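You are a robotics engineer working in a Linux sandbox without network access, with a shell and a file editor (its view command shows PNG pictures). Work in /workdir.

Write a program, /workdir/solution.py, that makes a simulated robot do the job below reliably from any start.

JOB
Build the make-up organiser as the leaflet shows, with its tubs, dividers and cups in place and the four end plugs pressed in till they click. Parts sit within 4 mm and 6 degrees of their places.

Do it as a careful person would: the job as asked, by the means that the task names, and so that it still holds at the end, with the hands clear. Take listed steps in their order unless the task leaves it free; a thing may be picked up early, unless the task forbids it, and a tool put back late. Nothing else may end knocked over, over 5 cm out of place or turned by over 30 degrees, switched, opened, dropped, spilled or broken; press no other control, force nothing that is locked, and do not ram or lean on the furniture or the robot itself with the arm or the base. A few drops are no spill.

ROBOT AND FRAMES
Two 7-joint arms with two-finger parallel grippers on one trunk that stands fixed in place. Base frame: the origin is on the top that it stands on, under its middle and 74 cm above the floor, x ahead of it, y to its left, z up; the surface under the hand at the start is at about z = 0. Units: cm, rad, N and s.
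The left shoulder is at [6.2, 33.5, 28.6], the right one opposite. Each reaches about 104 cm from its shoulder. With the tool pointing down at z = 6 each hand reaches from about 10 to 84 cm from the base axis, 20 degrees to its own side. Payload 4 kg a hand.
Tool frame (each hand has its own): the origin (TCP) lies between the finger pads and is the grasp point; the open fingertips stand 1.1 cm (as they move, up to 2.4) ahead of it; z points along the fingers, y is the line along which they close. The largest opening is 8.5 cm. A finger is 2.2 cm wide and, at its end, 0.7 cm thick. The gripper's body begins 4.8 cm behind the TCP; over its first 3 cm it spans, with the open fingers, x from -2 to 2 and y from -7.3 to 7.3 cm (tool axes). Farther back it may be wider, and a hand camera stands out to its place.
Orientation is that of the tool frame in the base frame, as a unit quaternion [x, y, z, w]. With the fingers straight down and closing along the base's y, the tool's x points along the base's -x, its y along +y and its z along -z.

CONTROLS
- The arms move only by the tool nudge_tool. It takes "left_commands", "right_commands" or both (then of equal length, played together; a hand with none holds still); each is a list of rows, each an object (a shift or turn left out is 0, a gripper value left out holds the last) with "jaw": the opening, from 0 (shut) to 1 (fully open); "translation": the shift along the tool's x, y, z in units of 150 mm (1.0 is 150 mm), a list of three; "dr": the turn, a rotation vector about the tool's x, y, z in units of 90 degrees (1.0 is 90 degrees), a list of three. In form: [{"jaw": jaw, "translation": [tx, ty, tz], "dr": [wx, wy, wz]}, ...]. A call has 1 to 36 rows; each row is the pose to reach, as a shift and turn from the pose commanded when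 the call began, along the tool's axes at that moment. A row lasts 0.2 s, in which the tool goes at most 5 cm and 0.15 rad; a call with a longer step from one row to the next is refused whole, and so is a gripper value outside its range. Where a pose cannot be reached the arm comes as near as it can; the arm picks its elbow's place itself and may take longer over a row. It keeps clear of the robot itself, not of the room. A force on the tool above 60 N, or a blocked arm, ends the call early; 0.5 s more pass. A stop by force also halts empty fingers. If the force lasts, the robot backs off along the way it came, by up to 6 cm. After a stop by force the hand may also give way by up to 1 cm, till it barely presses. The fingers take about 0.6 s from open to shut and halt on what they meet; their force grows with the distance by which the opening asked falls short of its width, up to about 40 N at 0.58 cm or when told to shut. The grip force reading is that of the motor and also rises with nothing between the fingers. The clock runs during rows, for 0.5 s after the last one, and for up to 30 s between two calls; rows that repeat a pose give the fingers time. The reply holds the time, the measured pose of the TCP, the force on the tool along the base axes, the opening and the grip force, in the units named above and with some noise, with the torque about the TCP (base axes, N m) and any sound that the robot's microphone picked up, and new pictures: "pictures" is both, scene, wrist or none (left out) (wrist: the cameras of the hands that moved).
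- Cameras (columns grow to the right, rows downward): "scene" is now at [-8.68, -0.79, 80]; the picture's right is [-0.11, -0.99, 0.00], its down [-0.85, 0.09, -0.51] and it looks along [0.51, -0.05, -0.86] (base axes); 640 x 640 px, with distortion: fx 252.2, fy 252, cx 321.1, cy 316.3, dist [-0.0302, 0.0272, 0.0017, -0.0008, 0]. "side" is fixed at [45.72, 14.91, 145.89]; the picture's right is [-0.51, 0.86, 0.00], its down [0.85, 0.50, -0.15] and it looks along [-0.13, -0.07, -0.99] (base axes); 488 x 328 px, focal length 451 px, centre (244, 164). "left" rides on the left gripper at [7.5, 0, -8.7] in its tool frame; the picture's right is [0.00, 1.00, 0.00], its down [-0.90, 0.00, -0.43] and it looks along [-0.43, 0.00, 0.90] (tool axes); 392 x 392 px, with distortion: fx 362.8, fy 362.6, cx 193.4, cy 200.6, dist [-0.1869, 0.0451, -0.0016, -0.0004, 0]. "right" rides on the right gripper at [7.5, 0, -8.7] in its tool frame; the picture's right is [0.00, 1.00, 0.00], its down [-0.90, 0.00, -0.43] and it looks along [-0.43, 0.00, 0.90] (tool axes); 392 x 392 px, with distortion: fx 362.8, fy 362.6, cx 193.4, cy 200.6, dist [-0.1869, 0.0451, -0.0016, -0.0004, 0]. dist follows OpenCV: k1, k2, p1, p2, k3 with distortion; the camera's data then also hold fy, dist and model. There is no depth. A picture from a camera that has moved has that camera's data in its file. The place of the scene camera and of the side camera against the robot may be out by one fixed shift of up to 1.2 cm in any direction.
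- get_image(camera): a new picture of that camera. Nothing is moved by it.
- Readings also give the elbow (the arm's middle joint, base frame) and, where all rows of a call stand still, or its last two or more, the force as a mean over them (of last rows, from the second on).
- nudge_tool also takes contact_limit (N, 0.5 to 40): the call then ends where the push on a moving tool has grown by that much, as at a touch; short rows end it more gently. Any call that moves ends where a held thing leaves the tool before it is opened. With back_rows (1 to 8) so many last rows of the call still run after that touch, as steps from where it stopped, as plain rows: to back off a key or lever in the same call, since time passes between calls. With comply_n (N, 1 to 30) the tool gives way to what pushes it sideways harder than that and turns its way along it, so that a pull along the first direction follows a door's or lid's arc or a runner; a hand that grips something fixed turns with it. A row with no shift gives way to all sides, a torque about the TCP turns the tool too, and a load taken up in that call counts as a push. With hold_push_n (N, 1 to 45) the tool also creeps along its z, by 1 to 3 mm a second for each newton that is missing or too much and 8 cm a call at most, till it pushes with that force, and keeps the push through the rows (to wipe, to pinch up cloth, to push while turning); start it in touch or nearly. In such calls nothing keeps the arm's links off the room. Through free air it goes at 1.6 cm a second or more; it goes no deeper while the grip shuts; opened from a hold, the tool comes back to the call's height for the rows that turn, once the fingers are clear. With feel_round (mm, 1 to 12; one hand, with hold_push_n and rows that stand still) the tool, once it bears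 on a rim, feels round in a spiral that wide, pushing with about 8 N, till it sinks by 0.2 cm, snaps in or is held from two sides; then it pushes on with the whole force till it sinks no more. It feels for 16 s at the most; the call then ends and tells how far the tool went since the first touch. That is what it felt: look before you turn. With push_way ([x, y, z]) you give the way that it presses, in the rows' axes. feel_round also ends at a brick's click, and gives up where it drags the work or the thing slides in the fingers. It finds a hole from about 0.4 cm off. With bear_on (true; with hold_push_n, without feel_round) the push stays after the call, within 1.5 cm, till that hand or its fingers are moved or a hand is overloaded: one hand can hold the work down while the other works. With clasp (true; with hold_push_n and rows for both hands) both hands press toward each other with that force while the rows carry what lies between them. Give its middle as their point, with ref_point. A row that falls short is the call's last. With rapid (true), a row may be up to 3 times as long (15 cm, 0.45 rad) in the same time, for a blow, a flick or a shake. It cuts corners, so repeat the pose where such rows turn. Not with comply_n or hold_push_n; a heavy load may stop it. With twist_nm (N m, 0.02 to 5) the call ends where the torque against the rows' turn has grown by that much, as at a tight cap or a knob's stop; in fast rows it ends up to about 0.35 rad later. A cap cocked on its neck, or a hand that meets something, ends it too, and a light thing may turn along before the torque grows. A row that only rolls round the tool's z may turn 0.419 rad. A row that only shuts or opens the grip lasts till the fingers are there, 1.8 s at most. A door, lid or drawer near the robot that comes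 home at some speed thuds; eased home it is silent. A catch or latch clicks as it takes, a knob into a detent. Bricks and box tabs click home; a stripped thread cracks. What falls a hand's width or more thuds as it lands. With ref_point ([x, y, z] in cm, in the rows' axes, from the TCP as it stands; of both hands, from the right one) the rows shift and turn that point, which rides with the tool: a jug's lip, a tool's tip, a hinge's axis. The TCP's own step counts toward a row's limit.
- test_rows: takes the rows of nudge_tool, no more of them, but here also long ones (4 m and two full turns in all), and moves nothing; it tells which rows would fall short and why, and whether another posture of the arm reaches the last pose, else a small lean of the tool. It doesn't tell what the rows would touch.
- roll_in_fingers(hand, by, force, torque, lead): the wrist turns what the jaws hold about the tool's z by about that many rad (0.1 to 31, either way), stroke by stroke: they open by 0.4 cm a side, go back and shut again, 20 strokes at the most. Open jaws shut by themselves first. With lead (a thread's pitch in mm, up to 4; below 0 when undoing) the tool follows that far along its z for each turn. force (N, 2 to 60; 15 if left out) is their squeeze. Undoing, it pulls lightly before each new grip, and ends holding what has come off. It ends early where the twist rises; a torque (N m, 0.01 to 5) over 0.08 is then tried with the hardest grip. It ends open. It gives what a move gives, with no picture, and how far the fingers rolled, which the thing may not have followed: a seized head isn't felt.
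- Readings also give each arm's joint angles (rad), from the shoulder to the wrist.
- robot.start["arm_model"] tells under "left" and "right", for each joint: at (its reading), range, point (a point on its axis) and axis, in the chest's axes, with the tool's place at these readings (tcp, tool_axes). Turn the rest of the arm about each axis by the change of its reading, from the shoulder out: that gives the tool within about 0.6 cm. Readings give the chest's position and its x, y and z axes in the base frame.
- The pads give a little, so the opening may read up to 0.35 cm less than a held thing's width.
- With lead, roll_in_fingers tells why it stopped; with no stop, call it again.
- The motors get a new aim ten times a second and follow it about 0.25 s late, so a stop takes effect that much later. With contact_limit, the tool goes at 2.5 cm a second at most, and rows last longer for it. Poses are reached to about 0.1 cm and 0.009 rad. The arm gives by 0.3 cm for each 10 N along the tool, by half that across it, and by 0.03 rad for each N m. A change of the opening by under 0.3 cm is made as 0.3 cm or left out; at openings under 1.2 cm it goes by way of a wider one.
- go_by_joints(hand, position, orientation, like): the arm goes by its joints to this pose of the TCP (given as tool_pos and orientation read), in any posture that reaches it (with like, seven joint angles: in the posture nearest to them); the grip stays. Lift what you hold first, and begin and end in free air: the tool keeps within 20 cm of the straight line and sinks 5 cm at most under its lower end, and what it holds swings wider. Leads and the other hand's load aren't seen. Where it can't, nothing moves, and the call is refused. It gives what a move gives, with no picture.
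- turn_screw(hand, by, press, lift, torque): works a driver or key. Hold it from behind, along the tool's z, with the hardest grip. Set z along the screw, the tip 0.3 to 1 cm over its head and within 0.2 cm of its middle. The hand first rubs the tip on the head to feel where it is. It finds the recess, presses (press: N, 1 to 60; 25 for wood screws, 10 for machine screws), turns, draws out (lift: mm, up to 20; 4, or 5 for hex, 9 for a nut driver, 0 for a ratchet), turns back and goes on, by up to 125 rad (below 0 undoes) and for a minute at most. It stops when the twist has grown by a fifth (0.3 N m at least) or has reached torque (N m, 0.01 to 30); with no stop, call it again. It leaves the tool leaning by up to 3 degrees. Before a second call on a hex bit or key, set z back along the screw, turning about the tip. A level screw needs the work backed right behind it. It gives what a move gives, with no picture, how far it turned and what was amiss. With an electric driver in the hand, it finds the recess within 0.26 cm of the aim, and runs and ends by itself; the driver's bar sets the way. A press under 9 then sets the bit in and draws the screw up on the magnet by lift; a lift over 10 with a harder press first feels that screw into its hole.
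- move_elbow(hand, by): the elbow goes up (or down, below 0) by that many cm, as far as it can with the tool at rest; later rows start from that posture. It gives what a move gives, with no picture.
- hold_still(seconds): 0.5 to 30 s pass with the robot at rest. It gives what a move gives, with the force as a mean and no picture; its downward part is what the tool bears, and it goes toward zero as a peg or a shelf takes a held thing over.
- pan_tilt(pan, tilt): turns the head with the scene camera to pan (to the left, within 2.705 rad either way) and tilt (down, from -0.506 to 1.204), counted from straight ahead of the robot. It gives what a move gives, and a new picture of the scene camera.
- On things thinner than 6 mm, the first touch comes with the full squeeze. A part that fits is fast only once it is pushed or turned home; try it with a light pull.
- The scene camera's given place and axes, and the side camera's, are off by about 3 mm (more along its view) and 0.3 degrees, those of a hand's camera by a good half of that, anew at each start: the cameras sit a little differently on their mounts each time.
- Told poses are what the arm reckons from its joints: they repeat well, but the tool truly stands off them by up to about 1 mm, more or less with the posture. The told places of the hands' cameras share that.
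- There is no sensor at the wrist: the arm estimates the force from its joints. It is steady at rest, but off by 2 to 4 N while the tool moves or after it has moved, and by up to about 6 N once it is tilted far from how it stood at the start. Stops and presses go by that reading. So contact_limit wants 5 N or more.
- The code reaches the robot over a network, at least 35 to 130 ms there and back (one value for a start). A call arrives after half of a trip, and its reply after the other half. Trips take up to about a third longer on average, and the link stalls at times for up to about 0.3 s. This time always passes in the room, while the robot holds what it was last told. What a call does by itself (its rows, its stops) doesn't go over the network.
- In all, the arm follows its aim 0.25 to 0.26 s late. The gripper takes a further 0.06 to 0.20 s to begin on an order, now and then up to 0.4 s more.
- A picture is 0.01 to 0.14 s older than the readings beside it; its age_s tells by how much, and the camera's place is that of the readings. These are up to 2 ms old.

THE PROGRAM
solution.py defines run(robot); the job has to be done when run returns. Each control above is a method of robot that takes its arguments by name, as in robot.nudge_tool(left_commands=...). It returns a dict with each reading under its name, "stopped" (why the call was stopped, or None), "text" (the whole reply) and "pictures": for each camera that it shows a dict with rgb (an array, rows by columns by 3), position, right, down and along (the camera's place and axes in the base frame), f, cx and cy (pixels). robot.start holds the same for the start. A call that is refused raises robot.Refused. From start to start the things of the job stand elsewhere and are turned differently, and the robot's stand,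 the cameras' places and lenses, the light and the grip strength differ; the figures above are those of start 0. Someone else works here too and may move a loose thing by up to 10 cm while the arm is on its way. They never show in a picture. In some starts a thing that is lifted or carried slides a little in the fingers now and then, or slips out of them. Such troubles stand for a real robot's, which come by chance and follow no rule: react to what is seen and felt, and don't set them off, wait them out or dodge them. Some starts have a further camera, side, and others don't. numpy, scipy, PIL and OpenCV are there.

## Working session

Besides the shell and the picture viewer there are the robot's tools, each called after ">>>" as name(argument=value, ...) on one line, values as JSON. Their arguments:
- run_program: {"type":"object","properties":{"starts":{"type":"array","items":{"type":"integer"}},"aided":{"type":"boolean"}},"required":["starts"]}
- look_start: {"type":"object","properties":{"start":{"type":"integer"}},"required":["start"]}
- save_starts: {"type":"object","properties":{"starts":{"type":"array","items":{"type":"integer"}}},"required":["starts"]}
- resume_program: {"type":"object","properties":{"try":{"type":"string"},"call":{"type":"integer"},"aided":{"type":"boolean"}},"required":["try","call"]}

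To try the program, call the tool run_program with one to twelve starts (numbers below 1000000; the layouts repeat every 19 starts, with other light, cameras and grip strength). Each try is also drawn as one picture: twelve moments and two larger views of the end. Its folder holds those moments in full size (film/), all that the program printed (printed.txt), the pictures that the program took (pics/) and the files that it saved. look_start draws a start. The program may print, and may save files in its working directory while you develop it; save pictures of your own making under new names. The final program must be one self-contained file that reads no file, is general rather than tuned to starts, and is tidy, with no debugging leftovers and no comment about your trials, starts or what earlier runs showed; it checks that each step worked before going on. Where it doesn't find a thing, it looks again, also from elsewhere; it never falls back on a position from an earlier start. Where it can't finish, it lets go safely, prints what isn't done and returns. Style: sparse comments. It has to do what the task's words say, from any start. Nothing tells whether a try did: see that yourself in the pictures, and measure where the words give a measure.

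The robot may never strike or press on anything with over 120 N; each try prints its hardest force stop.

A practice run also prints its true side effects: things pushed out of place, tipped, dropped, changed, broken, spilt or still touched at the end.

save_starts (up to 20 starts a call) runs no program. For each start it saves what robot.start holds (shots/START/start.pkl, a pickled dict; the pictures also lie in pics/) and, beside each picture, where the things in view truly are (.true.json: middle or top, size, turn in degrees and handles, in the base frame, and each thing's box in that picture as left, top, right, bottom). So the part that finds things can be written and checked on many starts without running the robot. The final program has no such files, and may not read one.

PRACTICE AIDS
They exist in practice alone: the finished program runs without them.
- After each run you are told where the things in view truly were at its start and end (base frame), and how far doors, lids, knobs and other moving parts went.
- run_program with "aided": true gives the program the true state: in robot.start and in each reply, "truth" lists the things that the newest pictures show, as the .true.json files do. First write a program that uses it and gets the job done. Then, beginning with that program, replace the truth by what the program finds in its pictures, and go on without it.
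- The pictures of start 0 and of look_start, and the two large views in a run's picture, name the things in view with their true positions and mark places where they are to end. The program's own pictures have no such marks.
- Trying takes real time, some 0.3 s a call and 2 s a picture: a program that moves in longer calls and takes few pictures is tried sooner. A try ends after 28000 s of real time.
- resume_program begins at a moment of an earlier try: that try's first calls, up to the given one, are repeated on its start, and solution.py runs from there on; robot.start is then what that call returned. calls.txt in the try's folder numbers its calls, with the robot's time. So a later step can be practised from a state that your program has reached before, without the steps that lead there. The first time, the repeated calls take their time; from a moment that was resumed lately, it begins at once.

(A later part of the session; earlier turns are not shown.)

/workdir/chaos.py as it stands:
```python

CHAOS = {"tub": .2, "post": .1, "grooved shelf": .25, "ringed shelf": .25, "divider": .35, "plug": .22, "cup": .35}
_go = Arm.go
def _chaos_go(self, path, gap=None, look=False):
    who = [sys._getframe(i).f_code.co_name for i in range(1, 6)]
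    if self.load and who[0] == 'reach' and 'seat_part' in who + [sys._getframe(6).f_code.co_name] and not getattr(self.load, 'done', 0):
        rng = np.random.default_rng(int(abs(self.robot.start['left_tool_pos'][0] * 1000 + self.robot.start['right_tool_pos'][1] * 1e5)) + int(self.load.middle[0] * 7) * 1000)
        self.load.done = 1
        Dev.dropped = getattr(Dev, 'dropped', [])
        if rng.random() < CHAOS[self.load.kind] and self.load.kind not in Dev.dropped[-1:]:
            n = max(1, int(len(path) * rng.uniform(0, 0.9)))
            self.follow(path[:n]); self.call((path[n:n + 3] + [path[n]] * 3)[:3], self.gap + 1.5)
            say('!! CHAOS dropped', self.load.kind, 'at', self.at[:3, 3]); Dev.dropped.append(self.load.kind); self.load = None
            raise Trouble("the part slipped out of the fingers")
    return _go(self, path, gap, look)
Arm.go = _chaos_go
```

```bash
cd /workdir && cat mk.py && cat devtail.py && python mk.py && cat lg.sh
```

```text
"""mk.py [final] | [RUN CALL [experiment.py]]"""
import sys,glob,base64
src=''.join(open(f).read() for f in sorted(glob.glob('/workdir/src/*.py')))
if sys.argv[1:]!=['final']:
    res=None; extra=''
    if sys.argv[1:]==['chaos']: sys.argv[1:]=[]; extra=open('/workdir/chaos.py').read()
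    if sys.argv[1:]: res=(int(sys.argv[2]),base64.b64encode(open('/workdir/runs/%s/state%03d.bin'%(sys.argv[1],int(sys.argv[2])),'rb').read()).decode())
    src+=open('/workdir/devtail.py').read()+'\nRESUME = %r\n'%(res,)
    if sys.argv[3:]: src+=open(sys.argv[3]).read()
    src+=extra
compile(src,'solution.py','exec')
open('/workdir/solution.py','w').write(src)


# ================================================================ dev only
import pickle, time, base64, zlib, traceback, sys, io
np.set_printoptions(precision=2, suppress=True, linewidth=200)
class Dev:
    calls = 0; views = 0; log = open('log.txt', 'w'); t0 = time.time(); robot = None
def say(*a):
    _print(*a, file=Dev.log, flush=True)
class Spy:
    def __init__(s, robot): s._r = robot; s.start = robot.start; s.Refused = robot.Refused
    def __getattr__(s, name):
        def f(**kw):
            Dev.calls += 1
            try: r = getattr(s._r, name)(**kw)
            except s._r.Refused as e:
                say('  #%d %s REFUSED %s' % (Dev.calls, name, e)); raise
            if name == 'get_image': return r
            h = kw.get('hand') or ('left' if 'left_commands' in kw else 'right')
            opts = {k: v for k, v in kw.items() if not k.endswith('commands') and k not in ('push_way', 'pictures', 'hand', 'position', 'orientation', 'like')}
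            extra = {k: v for k, v in r.items() if not k.startswith('stopped in') and not k.startswith(('left', 'right', 'chest', 'head')) and k not in ('t', 'text', 'pictures', 'truth', 'hardest press of base, trunk or arm so far', 'stops so far') and v}
            say('  #%d %.0f/%.0fs %s %s n%d %s at %s F %s gap %.2f q3 %.1f ey %.0f %s' % (Dev.calls, r['t'], time.time() - Dev.t0, name[:5], h[0], len(kw.get(h + '_commands', [])), opts or '', np.array(r[h + '_tool_pos']), np.array(r[h + '_ft_force']).round(0), r[h + '_finger_gap'], r[h + '_joint angles'][2], abs(r[h + '_elbow'][1]), extra or ''))
            Dev.last = r
            return r
        return f
_view_init = View.__init__
def _vi(self, reply, hand, camera, *a):
    _view_init(self, reply, hand, camera, *a); self.n = Dev.calls
    p = dict(reply['pictures'][hand])
    pickle.dump((p, {k: v for k, v in reply.items() if k != 'pictures'}, hand, camera.mount, camera.cast), open('x%03d.pkl' % Dev.calls, 'wb'))
View.__init__ = _vi
_fit = fit
Dev.fits = []
def fit(shape, guess, views, spread, search=(), frame=None, cover=()):
    T, s = _fit(shape, guess, views, spread, search, frame, cover)
    who = sys._getframe(1).f_code.co_name
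    if who not in ('settle', 'seat_by_fingers') and (who != 'check_grip' or spread[2] < .1):
        F = pose(apply(guess, shape.middle)) if frame is None else frame
        D = inverse(F) @ T @ inverse(guess) @ F
        say('    fit%d %s v%s d %s r %s s %.2f at %s' % (len(Dev.fits), who, [v.n for v in views], D[:3, 3], (turn_of(D) / DEG).round(1), s, T[:3, 3]))
        Dev.fits.append(([v.n for v in views], dict(shape.__dict__), guess, T, [(dict(c.__dict__), U) for c, U in cover or []]))
    return T, s
def _note(self, *a):
    say('   ', *a)
Builder.note = _note
class Pick(pickle.Pickler):
    def persistent_id(s, o):
        if isinstance(o, Spy): return 'robot'
        if isinstance(o, type) and o.__name__ in globals() and globals()[o.__name__] is o and o.__name__ != 'Rotation': return 'class ' + o.__name__
        if isinstance(o, Shape):
            for k in SHAPES:
                if SHAPES[k] is o: return 'shape ' + k
        if isinstance(o, dict) and 'pictures' in o: return 'reply'
class Unpick(pickle.Unpickler):
    def persistent_load(s, i):
        return Dev.robot if i == 'robot' else Dev.robot.start if i == 'reply' else globals()[i[6:]] if i.startswith('class') else SHAPES[i[6:]]
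def save_state(b):
    f = io.BytesIO(); Pick(f).dump(b); open('state%03d.bin' % Dev.calls, 'wb').write(zlib.compress(f.getvalue()))
_advance = Builder.advance
def _ad(self, seats):
    save_state(self); say('== %s after call %d' % (seats[0].kind, Dev.calls)); return _advance(self, seats)
Builder.advance = _ad
_recover = Builder.recover
def _re(self):
    save_state(self); say('== recover after call %d' % Dev.calls); return _recover(self)
Builder.recover = _re
def tl(T): return round(np.sign(-T[2, 0]) * np.arccos(-T[2, 2] * .99999) / DEG)
def ps(p): return '%s%d%s%s' % (p.kind[:3], 100 * p.score, p.middle.round(1), '' if p.pose[2, 2] > .999 else '/%.0f' % (np.arccos(max(-1, p.pose[2, 2])) / DEG))
_grab = Builder.grab
def _gr(self, arm, part, G, opening, *a):
    say('   job', arm.name, ps(part), 'tilt', tl(part.pose @ G), 'in part', tl(G), 'open %.1f' % opening, sys._getframe(1).f_code.co_name); return _grab(self, arm, part, G, opening, *a)
Builder.grab = _gr
_discover = Scene.discover
def _di(self, views, platform=None, close_to=None):
    old = list(self.parts); r = _discover(self, views, platform, close_to); new = [p for p in self.parts if p not in old]
    say('   found v%s-%s on %s:' % (views[0].n if views else '', views[-1].n if views else '', platform and platform.kind), ' '.join(map(ps, new)) if len(new) < 9 else len(new), 'DOUBT', ' '.join(map(ps, r[:4])), 'MISSING', [k for k in STOCK if self.missing(k)]); return r
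Scene.discover = _di
_call = Arm.call
Dev.errs = []
def _ca(self, path, gap=None, **o):
    a = self.aim; r = _call(self, path, gap, **o)
    Dev.errs.append((Dev.calls, self.name, a, path[-1], self.at, r, list(o), self.reply[self.name + '_joint angles'])); return r
Arm.call = _ca
_print = print
def print(*a, **k):
    if k: return _print(*a, **k)
    say('!!', *a); _print('#%d' % Dev.calls, *a)
def resume(b):
    b.troubles = b.in_a_row = 0
    if not b.scene.built or globals().get('RESURVEY') or not b.attempt(b.work):
        while b.in_a_row < 3 and not b.attempt(b.recover, b.survey, b.work): pass
    b.attempt(b.recover); print('built', len(b.scene.built))
_run = run
def run(robot):
    Dev.robot = Spy(robot); Dev.t0 = time.time()
    try:
        if RESUME:
            Dev.calls = RESUME[0]
            b = Unpick(io.BytesIO(zlib.decompress(base64.b64decode(RESUME[1])))).load()
            for a in b.arms: a.read(Dev.robot.start); a.home = Arm(Dev.robot, a.name, a.side).home
            b.scene.__dict__.setdefault('racks', []); b.scene.__dict__.setdefault('rings', [])
            for p in b.scene.parts: p.__dict__.setdefault('pressed', p.__dict__.setdefault('clicked', p in b.scene.built))
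            (globals().get('experiment') or resume)(b)
        else:
            _run(Dev.robot)
    except Exception:
        say(traceback.format_exc()); _print(traceback.format_exc()[-200:])
    pickle.dump(Dev.fits, open('fits.pkl', 'wb')); pickle.dump(Dev.errs, open('errs.pkl', 'wb'))
    print('calls', Dev.calls, 'real %.0f s' % (time.time() - Dev.t0))
#!/bin/bash
# lg.sh RUN from to  (by call numbers)
awk -v a=$2 -v b=$3 '/^  #/{n=substr($1,2)+0} n>=a&&n<=b' /workdir/runs/$1/log.txt | sed -E 's/\{"(left|right) joints allow[^}]*\}//; s/, "(left|right) joints allow[^]]*\]//; s/the force on the tool changed by as much as was asked[^"]*/touch/; s/stopped in row/row/; s/ nudge//; s/,? ?.hardest press of base[^}]*//; s/\{\}//; s/.contact_limit.: /lim/; s/.stopped.: //; s/ \((left|right) hand\)//; s/\b0\./\./g; s/ +/ /g; s/\[ /[/g' | cut -c1-${4:-200}
```

>>> run_program(starts=[98,88,91])

```text
start 98: the program ran to its end; ended at 1253 s after 518 calls; force stops 0; side effects: none; picture: runs/046_start98/film.png
truly, at the start (base frame, cm): rack base middle [34.4, 4.9, 1.3], turned 4.0 degrees; grooved shelf middle [40.7, 36.5, 2.2], turned -90.0 degrees; ringed shelf middle [45.9, -33.8, 2.0], turned -3.0 degrees; rack post middle [23.2, 32.3, 4.8], turned -90.0 degrees; rack post middle [23.2, 37.1, 4.8], turned -90.0 degrees; rack post middle [28.8, 32.3, 4.8], turned -90.0 degrees; rack post middle [28.8, 37.1, 4.8], turned -90.0 degrees; little tub middle [26.0, 43.7, 2.5], turned -90.0 degrees; brush cup middle [44.3, 19.5, 3.5], turned 77.0 degrees; shelf divider middle [26.0, 26.5, 2.6], turned -90.0 degrees; rack post middle [21.6, -29.0, 4.8], turned -90.0 degrees; rack post middle [21.7, -33.8, 4.8], turned -90.0 degrees; rack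 post middle [27.2, -28.9, 4.8], turned -90.0 degrees; rack post middle [27.3, -33.7, 4.8], turned -90.0 degrees; little tub middle [24.5, -40.4, 2.5], turned -90.0 degrees; brush cup middle [41.9, -16.9, 3.5], turned -90.0 degrees
truly, at the end (base frame, cm): rack base middle [34.4, 4.9, 1.3], turned 4.0 degrees; grooved shelf middle [34.4, 4.9, 9.6], turned -176.0 degrees; ringed shelf middle [34.5, 4.8, 18.5], turned 4.0 degrees; rack post middle [44.6, 0.2, 13.9], turned -16.0 degrees; rack post middle [43.9, 10.8, 13.9], turned 56.0 degrees; rack post middle [43.8, 10.8, 5.1], turned 34.0 degrees; rack post middle [44.5, 0.2, 5.1], turned 118.0 degrees; little tub middle [38.5, 5.0, 2.8], turned -176.0 degrees; brush cup middle [38.6, 5.1, 21.6], turned -119.0 degrees; shelf divider middle [37.8, 5.0, 11.8], turned -176.0 degrees; rack post middle [24.3, 9.5, 13.9], turned 172.0 degrees; rack post middle [25.0, -1.1, 13.9], turned -108.0 degrees; rack post middle [24.3, 9.5, 5.1], turned -173.0 degrees; rack post middle [25.0, -1.1, 5.1], turned -76.0 degrees; little tub middle [30.3, 5.0, 3.1], turned 3.0 degrees; brush cup middle [30.3, 4.6, 21.6], turned -50.0 degrees
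#518 The organiser is built.
#518 calls 518 real 1591 s

start 88: the program ran to its end; ended at 1439 s after 590 calls; force stops 0; side effects: none; picture: runs/046_start88/film.png
truly, at the start (base frame, cm): rack base middle [30.2, 4.8, 1.3], turned -177.0 degrees; grooved shelf middle [44.6, 47.1, 2.0], turned 167.0 degrees; ringed shelf middle [42.5, -34.5, 2.0], turned 59.0 degrees; rack post middle [21.7, 35.0, 4.8], turned -89.0 degrees; rack post middle [21.6, 39.8, 4.8], turned -89.0 degrees; rack post middle [27.3, 35.1, 4.8], turned -89.0 degrees; rack post middle [27.2, 39.9, 4.8], turned -89.0 degrees; little tub middle [24.3, 46.5, 2.5], turned -89.0 degrees; brush cup middle [39.2, 25.8, 3.5], turned 90.0 degrees; shelf divider middle [24.6, 29.3, 2.6], turned -89.0 degrees; rack post middle [20.4, -25.0, 4.8], turned -93.0 degrees; rack post middle [20.1, -29.8, 4.8], turned -93.0 degrees; rack post middle [26.0, -25.3, 4.8], turned -93.0 degrees; rack post middle [25.7, -30.1, 4.8], turned -93.0 degrees; little tub middle [22.5, -36.5, 2.5], turned -93.0 degrees; brush cup middle [39.1, -15.1, 3.5], turned 16.0 degrees
truly, at the end (base frame, cm): rack base middle [30.2, 4.7, 1.3], turned -177.0 degrees; grooved shelf middle [30.3, 4.7, 9.6], turned 3.0 degrees; ringed shelf middle [30.3, 4.7, 18.5], turned 3.0 degrees; rack post middle [20.2, 9.6, 13.9], turned -117.0 degrees; rack post middle [40.3, -0.1, 13.9], turned 67.0 degrees; rack post middle [20.7, -1.0, 5.1], turned -84.0 degrees; rack post middle [39.8, 10.5, 13.9], turned 84.0 degrees; little tub middle [34.5, 4.8, 2.8], turned -177.0 degrees; brush cup middle [34.5, 4.9, 21.6], turned -146.0 degrees; shelf divider middle [26.9, 4.5, 11.8], turned -177.0 degrees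; rack post middle [20.2, 9.6, 5.1], turned -155.0 degrees; rack post middle [20.7, -1.0, 13.9], turned -127.0 degrees; rack post middle [39.8, 10.5, 5.1], turned 171.0 degrees; rack post middle [40.3, -0.1, 5.1], turned -28.0 degrees; little tub middle [26.1, 4.6, 2.8], turned -178.0 degrees; brush cup middle [26.2, 4.5, 21.6], turned 27.0 degrees
#240 Trouble: the part slipped out of the fingers.
#590 The organiser is built.
#590 calls 590 real 1685 s

start 91: the program ran to its end; ended at 1235 s after 509 calls; force stops 0; side effects: none; picture: runs/046_start91/film.png
truly, at the start (base frame, cm): rack base middle [32.7, 6.5, 1.3], turned -90.0 degrees; grooved shelf middle [40.7, 46.5, 2.2], turned -90.0 degrees; ringed shelf middle [43.3, -30.1, 2.0], turned -73.0 degrees; rack post middle [23.2, 42.3, 4.8], turned -90.0 degrees; rack post middle [23.2, 47.1, 4.8], turned -90.0 degrees; rack post middle [28.8, 42.3, 4.8], turned -90.0 degrees; rack post middle [28.8, 47.1, 4.8], turned -90.0 degrees; little tub middle [26.0, 53.7, 2.5], turned -90.0 degrees; brush cup middle [44.4, 23.6, 3.0], turned -67.0 degrees; shelf divider middle [26.0, 36.5, 2.6], turned -90.0 degrees; rack post middle [21.8, -22.6, 4.8], turned -93.0 degrees; rack post middle [21.6, -27.4, 4.8], turned -93.0 degrees; rack post middle [27.4, -22.8, 4.8], turned -93.0 degrees; rack post middle [27.2, -27.6, 4.8], turned -93.0 degrees; little tub middle [24.0, -34.1, 2.5], turned -93.0 degrees; brush cup middle [42.6, -11.5, 3.5], turned -93.0 degrees
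truly, at the end (base frame, cm): rack base middle [33.2, 6.6, 1.3], turned -91.0 degrees; grooved shelf middle [33.2, 6.5, 9.6], turned -91.0 degrees; ringed shelf middle [33.2, 6.5, 18.5], turned -91.0 degrees; rack post middle [38.3, -3.4, 13.9], turned 64.0 degrees; rack post middle [27.7, -3.2, 13.9], turned -134.0 degrees; rack post middle [27.7, -3.1, 5.1], turned 130.0 degrees; rack post middle [38.3, -3.4, 5.1], turned 92.0 degrees; little tub middle [33.4, 10.6, 2.8], turned -91.0 degrees; brush cup middle [33.2, 2.3, 21.6], turned -57.0 degrees; shelf divider middle [33.4, 9.9, 11.8], turned -91.0 degrees; rack post middle [38.7, 16.2, 5.1], turned 163.0 degrees; rack post middle [38.7, 16.2, 13.9], turned 178.0 degrees; rack post middle [28.1, 16.4, 5.1], turned 153.0 degrees; rack post middle [28.1, 16.4, 13.9], turned -173.0 degrees; little tub middle [33.2, 2.4, 2.8], turned -91.0 degrees; brush cup middle [33.4, 10.7, 21.6], turned -127.0 degrees
#509 The organiser is built.
#509 calls 509 real 1491 s
```

```bash
cd /workdir && python mk.py final && cmp solution.py final_v9.py && grep -n "^==" runs/046_start98/log.txt | head -5 && ./lg.sh 046_start98 10 62 220
```

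```text
9:== recover after call 8
126:== tub after call 117
151:== tub after call 135
176:== post after call 153
197:== post after call 168
 #10 33/29s l n9 at [29.98 40.96 34.94] F [-1. 1. 1.] gap 8.52 q3 -.3 ey 33 
 #11 36/31s l n10 at [48. 41.99 34.97] F [-. 1. 2.] gap 8.52 q3 -.2 ey 34 
 #12 39/34s l n11 at [45.99 23.01 34.98] F [1. 3. .] gap 8.52 q3 -.3 ey 29 
 #13 41/37s l n10 at [42.05 4.97 35.04] F [. 1. .] gap 8.52 q3 -.4 ey 19 
 #14 44/39s l n9 at [28. 5.08 35.07] F [-2. -1. -.] gap 8.52 q3 -.4 ey 22 
 #15 46/42s l n10 at [30.02 23.03 35.03] F [-1. -3. 2.] gap 8.52 q3 -.3 ey 32 
 #16 50/45s l n17 at [41.8 38.62 32.8 ] F [-. -. .] gap 8.52 q3 .2 ey 33 
 #17 52/48s l n7 at [45. 43. 31.98] F [-1. -1. 1.] gap 8.52 q3 .3 ey 34 
 #18 56/51s r n17 at [33.21 -41.4 34.55] F [1. . -2.] gap 8.52 q3 -.1 ey 33 
 #19 59/54s r n9 at [30.02 -40.97 34.98] F [. . -1.] gap 8.52 q3 -.3 ey 33 
 #20 62/57s r n10 at [48.02 -42.01 34.99] F [-2. . -1.] gap 8.52 q3 -.2 ey 34 
 #21 64/59s r n11 at [46. -23.01 34.96] F [-1. -1. -1.] gap 8.52 q3 -.3 ey 29 
 #22 67/62s r n10 at [42.02 -4.96 34.95] F [-1. 1. -1.] gap 8.52 q3 -.4 ey 18 
 #23 69/65s r n9 at [27.99 -4.94 34.99] F [-1. 1. -1.] gap 8.52 q3 -.4 ey 21 
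 #24 72/67s r n10 at [29.97 -23.04 35.09] F [-. 1. -1.] gap 8.52 q3 -.3 ey 32 
 found v10-24 on None: 15 DOUBT plu77[31.4 15.8 1.2] plu72[35.6 -15.1 1.7] plu71[26.6 -18.5 1.7] plu71[26.8 23.6 1.8] MISSING ['base', 'divider', 'plug']
 #25 106/151s r n17 at [41.75 -38.73 32.82] F [-2. . -.] gap 8.52 q3 .2 ey 33 
 #26 108/153s r n7 at [45.01 -42.94 31.98] F [. 1. .] gap 8.52 q3 .3 ey 34 
 #27 112/156s l n15 at [35.27 23.42 19.53] F [-1. . 1.] gap 8.52 q3 -.1 ey 29 
 #28 114/159s l n10 at [31.45 15.41 12.95] F [-. -. 1.] gap 8.52 q3 -.2 ey 22 
 #29 118/161s l n14 at [31.71 15.76 12.89] F [. 1. 1.] gap 8.52 q3 -.0 ey 23 
 #30 120/164s l n8 at [31.85 15.84 12.91] F [-2. -1. 1.] gap 8.52 q3 .0 ey 25 
 #31 124/167s l n16 at [31.49 15.78 12.93] F [1. -1. -1.] gap 8.52 q3 -.2 ey 22 
 #32 127/169s l n11 at [31.07 15.9 12.91] F [-1. . .] gap 8.52 q3 -.4 ey 26 
 #33 128/170s l n4 at [30.91 15.84 12.85] F [. . -.] gap 8.52 q3 -.4 ey 28 
 #34 130/174s l n8 at [30.96 15.84 12.86] F [-. . 2.] gap 8.52 q3 -.5 ey 29 
 found v28-34 on None: plu85[31.3 15.7 1.3] DOUBT MISSING ['base', 'divider', 'plug']
 #35 141/189s l n9 at [32.84 19.54 16.15] F [-2. -1. -.] gap 8.52 q3 -.5 ey 31 
 #36 142/190s l n4 at [34.75 23.19 18.75] F [. -2. .] gap 8.52 q3 -.4 ey 32 
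 #37 143/191s l n3 at [36.11 25.87 20.59] F [-1. -2. -1.] gap 8.52 q3 -.3 ey 33 
 #38 144/192s l n3 at [37.51 28.54 22.44] F [-1. -2. .] gap 8.52 q3 -.3 ey 33 
 #39 147/194s l n12 at [43.08 39.23 29.97] F [-1. -2. 2.] gap 8.52 q3 .0 ey 35 
 #40 150/196s l n9 at [45.03 42.96 31.96] F [-1. -2. -1.] gap 8.52 q3 .1 ey 35 
 #41 153/198s r n13 at [42.5 -32.66 25.32] F [-1. -. -.] gap 8.52 q3 .0 ey 33 
 #42 154/199s r n3 at [41.66 -29.38 22.83] F [-1. . -.] gap 8.52 q3 -.1 ey 33 
 #43 155/200s r n3 at [40.89 -25.99 20.39] F [1. -1. -.] gap 8.52 q3 -.1 ey 33 
 #44 156/201s r n3 at [40.04 -22.61 17.94] F [-1. -1. -1.] gap 8.52 q3 -.2 ey 32 
 #45 158/202s r n3 at [39.22 -19.31 15.43] F [-. -1. -.] gap 8.52 q3 -.3 ey 31 
 #46 160/204s r n8 at [38.68 -16.93 12.95] F [-2. -1. -.] gap 8.52 q3 -.4 ey 31 
 #47 162/206s r n9 at [38.33 -16.69 12.98] F [. . -.] gap 8.52 q3 -.2 ey 28 
 #48 163/206s r n4 at [37.89 -16.45 13.06] F [-. . -1.] gap 8.52 q3 -.1 ey 26 
 #49 166/208s r n12 at [36.88 -15.9 13.3 ] F [. -1. -1.] gap 8.52 q3 .2 ey 21 
 #50 168/210s r n4 at [36.56 -15.62 13.33] F [-. -1. -1.] gap 8.52 q3 .3 ey 21 
 #51 169/211s r n4 at [36.18 -15.49 13.38] F [-1. -1. -1.] gap 8.52 q3 .3 ey 22 
 #52 172/212s r n9 at [35.99 -15.33 13.42] F [-1. -. .] gap 8.52 q3 .3 ey 23 
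 #53 175/215s r n14 at [35.89 -14.8 13.36] F [-1. -1. -.] gap 8.52 q3 .1 ey 19 
 #54 177/217s r n8 at [35.81 -14.73 13.45] F [-. -. -1.] gap 8.52 q3 .1 ey 19 
 found v46-54 on None: plu82[35.5 -15.1 1.8] DOUBT MISSING ['base', 'divider', 'plug']
 #55 188/232s r n10 at [33.3 -16.98 13.22] F [-. 1. -1.] gap 8.52 q3 -.1 ey 24 
 #56 189/233s r n4 at [31.78 -18.28 13.11] F [. . -1.] gap 8.52 q3 -.2 ey 28 
 #57 191/235s r n4 at [30.27 -19.59 12.99] F [. -1. -.] gap 8.52 q3 -.3 ey 31 
 #58 193/236s r n7 at [29.64 -20.24 12.85] F [1. 1. -1.] gap 8.52 q3 -.4 ey 32 
 #59 195/238s r n8 at [29.33 -20.08 12.89] F [-. . .] gap 8.52 q3 -.3 ey 31 
 #60 196/239s r n4 at [29.04 -19.9 13.02] F [-1. -. -1.] gap 8.52 q3 -.2 ey 29 
 #61 198/240s r n4 at [28.66 -19.65 13.04] F [-1. . -1.] gap 8.52 q3 -.1 ey 28 
 #62 199/241s r n4 at [28.35 -19.39 13.15] F [-. . -1.] gap 8.52 q3 .0 ey 26 
```

```bash
cd /workdir && ./lg.sh 046_start98 117 153 220; grep -n "found v" runs/046_start98/log.txt | cut -c1-220 | head -20; ls runs/046_start98 | grep -v "^x\|^state"
```

```text
 #117 310/340s r n8 at [27.22 -24.77 15. ] F [-1. . -1.] gap 8.52 q3 .4 ey 29 
 found v107-117 on None: div61[24.4 -23.2 2.5] DOUBT MISSING []
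== tub after call 117
 #118 316/349s r n7 at [28.31 -19.39 15.48] F [-1. . -2.] gap 8.52 q3 .3 ey 26 
 #119 319/351s r n12 at [32.31 -1.25 16.64] F [-1. -. -1.] gap 8.52 q3 -.1 ey 12 
 #120 322/354s r n10 at [33.75 5.58 17.05] F [-1. . -1.] gap 8.52 q3 -.1 ey 8 
 fit0 measure_stack v[120] d [-.06 .14 -.01] r [. . -.1] s .80 at [34.35 5.04 -.01]
 job right tub77[24.6 -40.3 2.5] tilt 25 in part 25 open 1.6 pick
 #121 325/356s r n13 at [28.88 -26.99 14.68] F [-1. 1. -1.] gap 8.52 q3 .2 ey 26 
 #122 327/357s r n4 at [27.3 -38.54 13.64] F [. -1. -1.] gap 8.52 q3 .4 ey 31 
 #123 328/359s r n5 at [27.01 -40.29 13.37] F [-. . -1.] gap 8.52 q3 .4 ey 32 
 #124 331/362s r n8 at [25.15 -43.82 8.24] F [-. 1. -1.] gap 1.56 q3 .4 ey 35 
 #125 334/364s r n10 {lim8} at [25.19 -43.77 4.84] F [-2. 1. -1.] gap 1.56 q3 .4 ey 35 
 #126 335/366s r n3 at [25.17 -43.77 4.84] F [-1. 1. -2.] gap .27 q3 .4 ey 35 
 #127 337/368s r n4 at [25.15 -43.8 7.06] F [. . -2.] gap .27 q3 .4 ey 35 
 #128 339/371s r n10 at [26.61 -34.95 15.6 ] F [-. -1. -2.] gap .27 q3 .3 ey 30 
 #129 344/378s r n22 at [33.56 4.4 9.41] F [-1. -1. -1.] gap .27 q3 -.1 ey 6 
 #130 346/381s r n8 at [33.69 5.74 6.9 ] F [-1. 1. -1.] gap .27 q3 -.1 ey 4 
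 fit1 check_grip v[130] d [.08 .08 .02] r [-.5 .1 .3] s .12 at [30.39 4.89 2.45]
 fit2 measure_stack v[130] d [-.04 -.07 . ] r [. . -.] s .71 at [34.31 4.98 . ]
 #131 352/388s r n24 {lim10} at [33.74 5.93 6.25] F [-2. -. -.] gap .27 q3 -.1 ey 5 {"row 24: touch"}
 #132 354/391s r n5 {'hold_push_n': 10} at [33.65 5.88 6.22] F [-3. -2. 8.] gap .27 q3 -.1 ey 5 
 #133 355/393s r n3 at [33.64 5.87 6.21] F [-2. . -.] gap 1.60 q3 -.1 ey 5 
 #134 357/394s r n3 at [33.69 5.9 8.24] F [-2. . -1.] gap 1.60 q3 -.1 ey 6 
 #135 359/396s r n8 at [30.12 6.79 13.75] F [-. . -1.] gap 8.48 q3 -.1 ey 7 
 fit3 measure_stack v[135] d [.08 -.01 -.01] r [. . -.] s .75 at [34.39 4.97 -.01]
 fit4 measure_seated v[135] d [-.14 -.03 -.19] r [-. -.4 .3] s .57 at [30.18 4.68 .6 ]
== tub after call 135
 #136 363/400s r n17 at [41.31 -30.26 28.37] F [. . -.] gap 8.48 q3 .2 ey 31 
 #137 366/401s r n8 at [45.03 -42.93 32.01] F [-. 1. .] gap 8.48 q3 .4 ey 33 
 #138 367/403s go_by r n0 at [45.01 -42.97 31.97] F [-. . .] gap 8.48 q3 .0 ey 36 
 #139 372/406s l n17 at [37.17 4.83 21.12] F [-1. . .] gap 8.52 q3 -.3 ey 19 
 #140 374/409s l n9 at [35.09 -5.72 17.02] F [-1. -1. 1.] gap 8.52 q3 -.3 ey 9 
 fit5 measure_stack v[140] d [.04 -.14 -.01] r [-. . .1] s .76 at [34.43 4.83 -.01]
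 job left tub69[26. 44.1 2.5] tilt 25 in part 25 open 1.6 pick
 #141 378/411s l n13 at [29.94 32.06 14.58] F [. -1. -1.] gap 8.52 q3 -.0 ey 32 
 #142 381/414s l n8 at [28.47 43.96 13.44] F [1. -1. 1.] gap 8.52 q3 .1 ey 37 
 #143 384/416s l n8 at [26.64 47.18 8.35] F [. . 1.] gap 1.56 q3 .2 ey 40 
 #144 386/418s l n11 {lim8} at [26.6 47.17 4.85] F [2. -1. 3.] gap 1.56 q3 .1 ey 41 
 #145 388/420s l n3 at [26.6 47.17 4.85] F [2. -1. 3.] gap .27 q3 .1 ey 41 
 #146 389/422s l n4 at [26.62 47.19 7.09] F [2. -. .] gap .27 q3 .2 ey 40 
 #147 395/429s l n26 at [39.43 11.7 11.44] F [2. 1. 1.] gap .27 q3 -.3 ey 18 
 #148 399/433s l n14 at [42.09 4.67 6.88] F [-. . 1.] gap .27 q3 -.3 ey 13 
 fit6 check_grip v[148] d [.01 -.01 -.02] r [-.3 .4 . ] s .71 at [38.6 5.07 2.55]
 fit7 measure_stack v[148] d [-.1 .06 -. ] r [. . .] s .67 at [34.33 4.89 -. ]
 #149 404/440s l n25 {lim10} at [42. 4.67 5.13] F [-1. 1. 8.] gap .32 q3 -.3 ey 12 
 #150 406/443s l n5 {'hold_push_n': 10} at [42.02 4.66 5.12] F [-1. 1. 10.] gap .27 q3 -.3 ey 12 
 #151 408/445s l n3 at [41.99 4.66 5.13] F [. -1. -1.] gap 1.60 q3 -.3 ey 12 
 #152 409/446s l n4 at [41.99 4.69 8.25] F [. -1. .] gap 1.60 q3 -.3 ey 13 
 #153 411/448s l n8 at [38.55 2.58 13.65] F [1. . .] gap 8.52 q3 -.3 ey 13 
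 fit8 measure_stack v[153] d [.03 -.05 -. ] r [-. . -.1] s .75 at [34.36 4.83 -. ]
 fit9 measure_seated v[153] d [.08 -.02 .02] r [-.6 .1 -. ] s .73 at [38.51 5.05 .82]
== post after call 153
 job left pos73[28.9 32.4 4.7] tilt 25 in part 25 open 2.9 pick
26:   found v10-24 on None: 15 DOUBT plu77[31.4 15.8  1.2] plu72[ 35.6 -15.1   1.7] plu71[ 26.6 -18.5   1.7] plu71[26.8 23.6  1.8] MISSING ['base', 'divider', 'plug']
37:   found v28-34 on None: plu85[31.3 15.7  1.3] DOUBT  MISSING ['base', 'divider', 'plug']
58:   found v46-54 on None: plu82[ 35.5 -15.1   1.8] DOUBT  MISSING ['base', 'divider', 'plug']
74:   found v58-69 on None: plu79[ 26.5 -18.5   1.8] DOUBT  MISSING ['base', 'divider', 'plug']
95:   found v75-89 on None: plu80[26.7 23.5  1.8] DOUBT  MISSING ['base', 'divider']
102:   found v91-95 on None: bas75[34.4  4.9  1.2] DOUBT  MISSING ['divider']
125:   found v107-117 on None: div61[ 24.4 -23.2   2.5] DOUBT  MISSING []
calls.txt
errs.pkl
film
film.png
fits.pkl
log.txt
pics
printed.txt
solution.py
```

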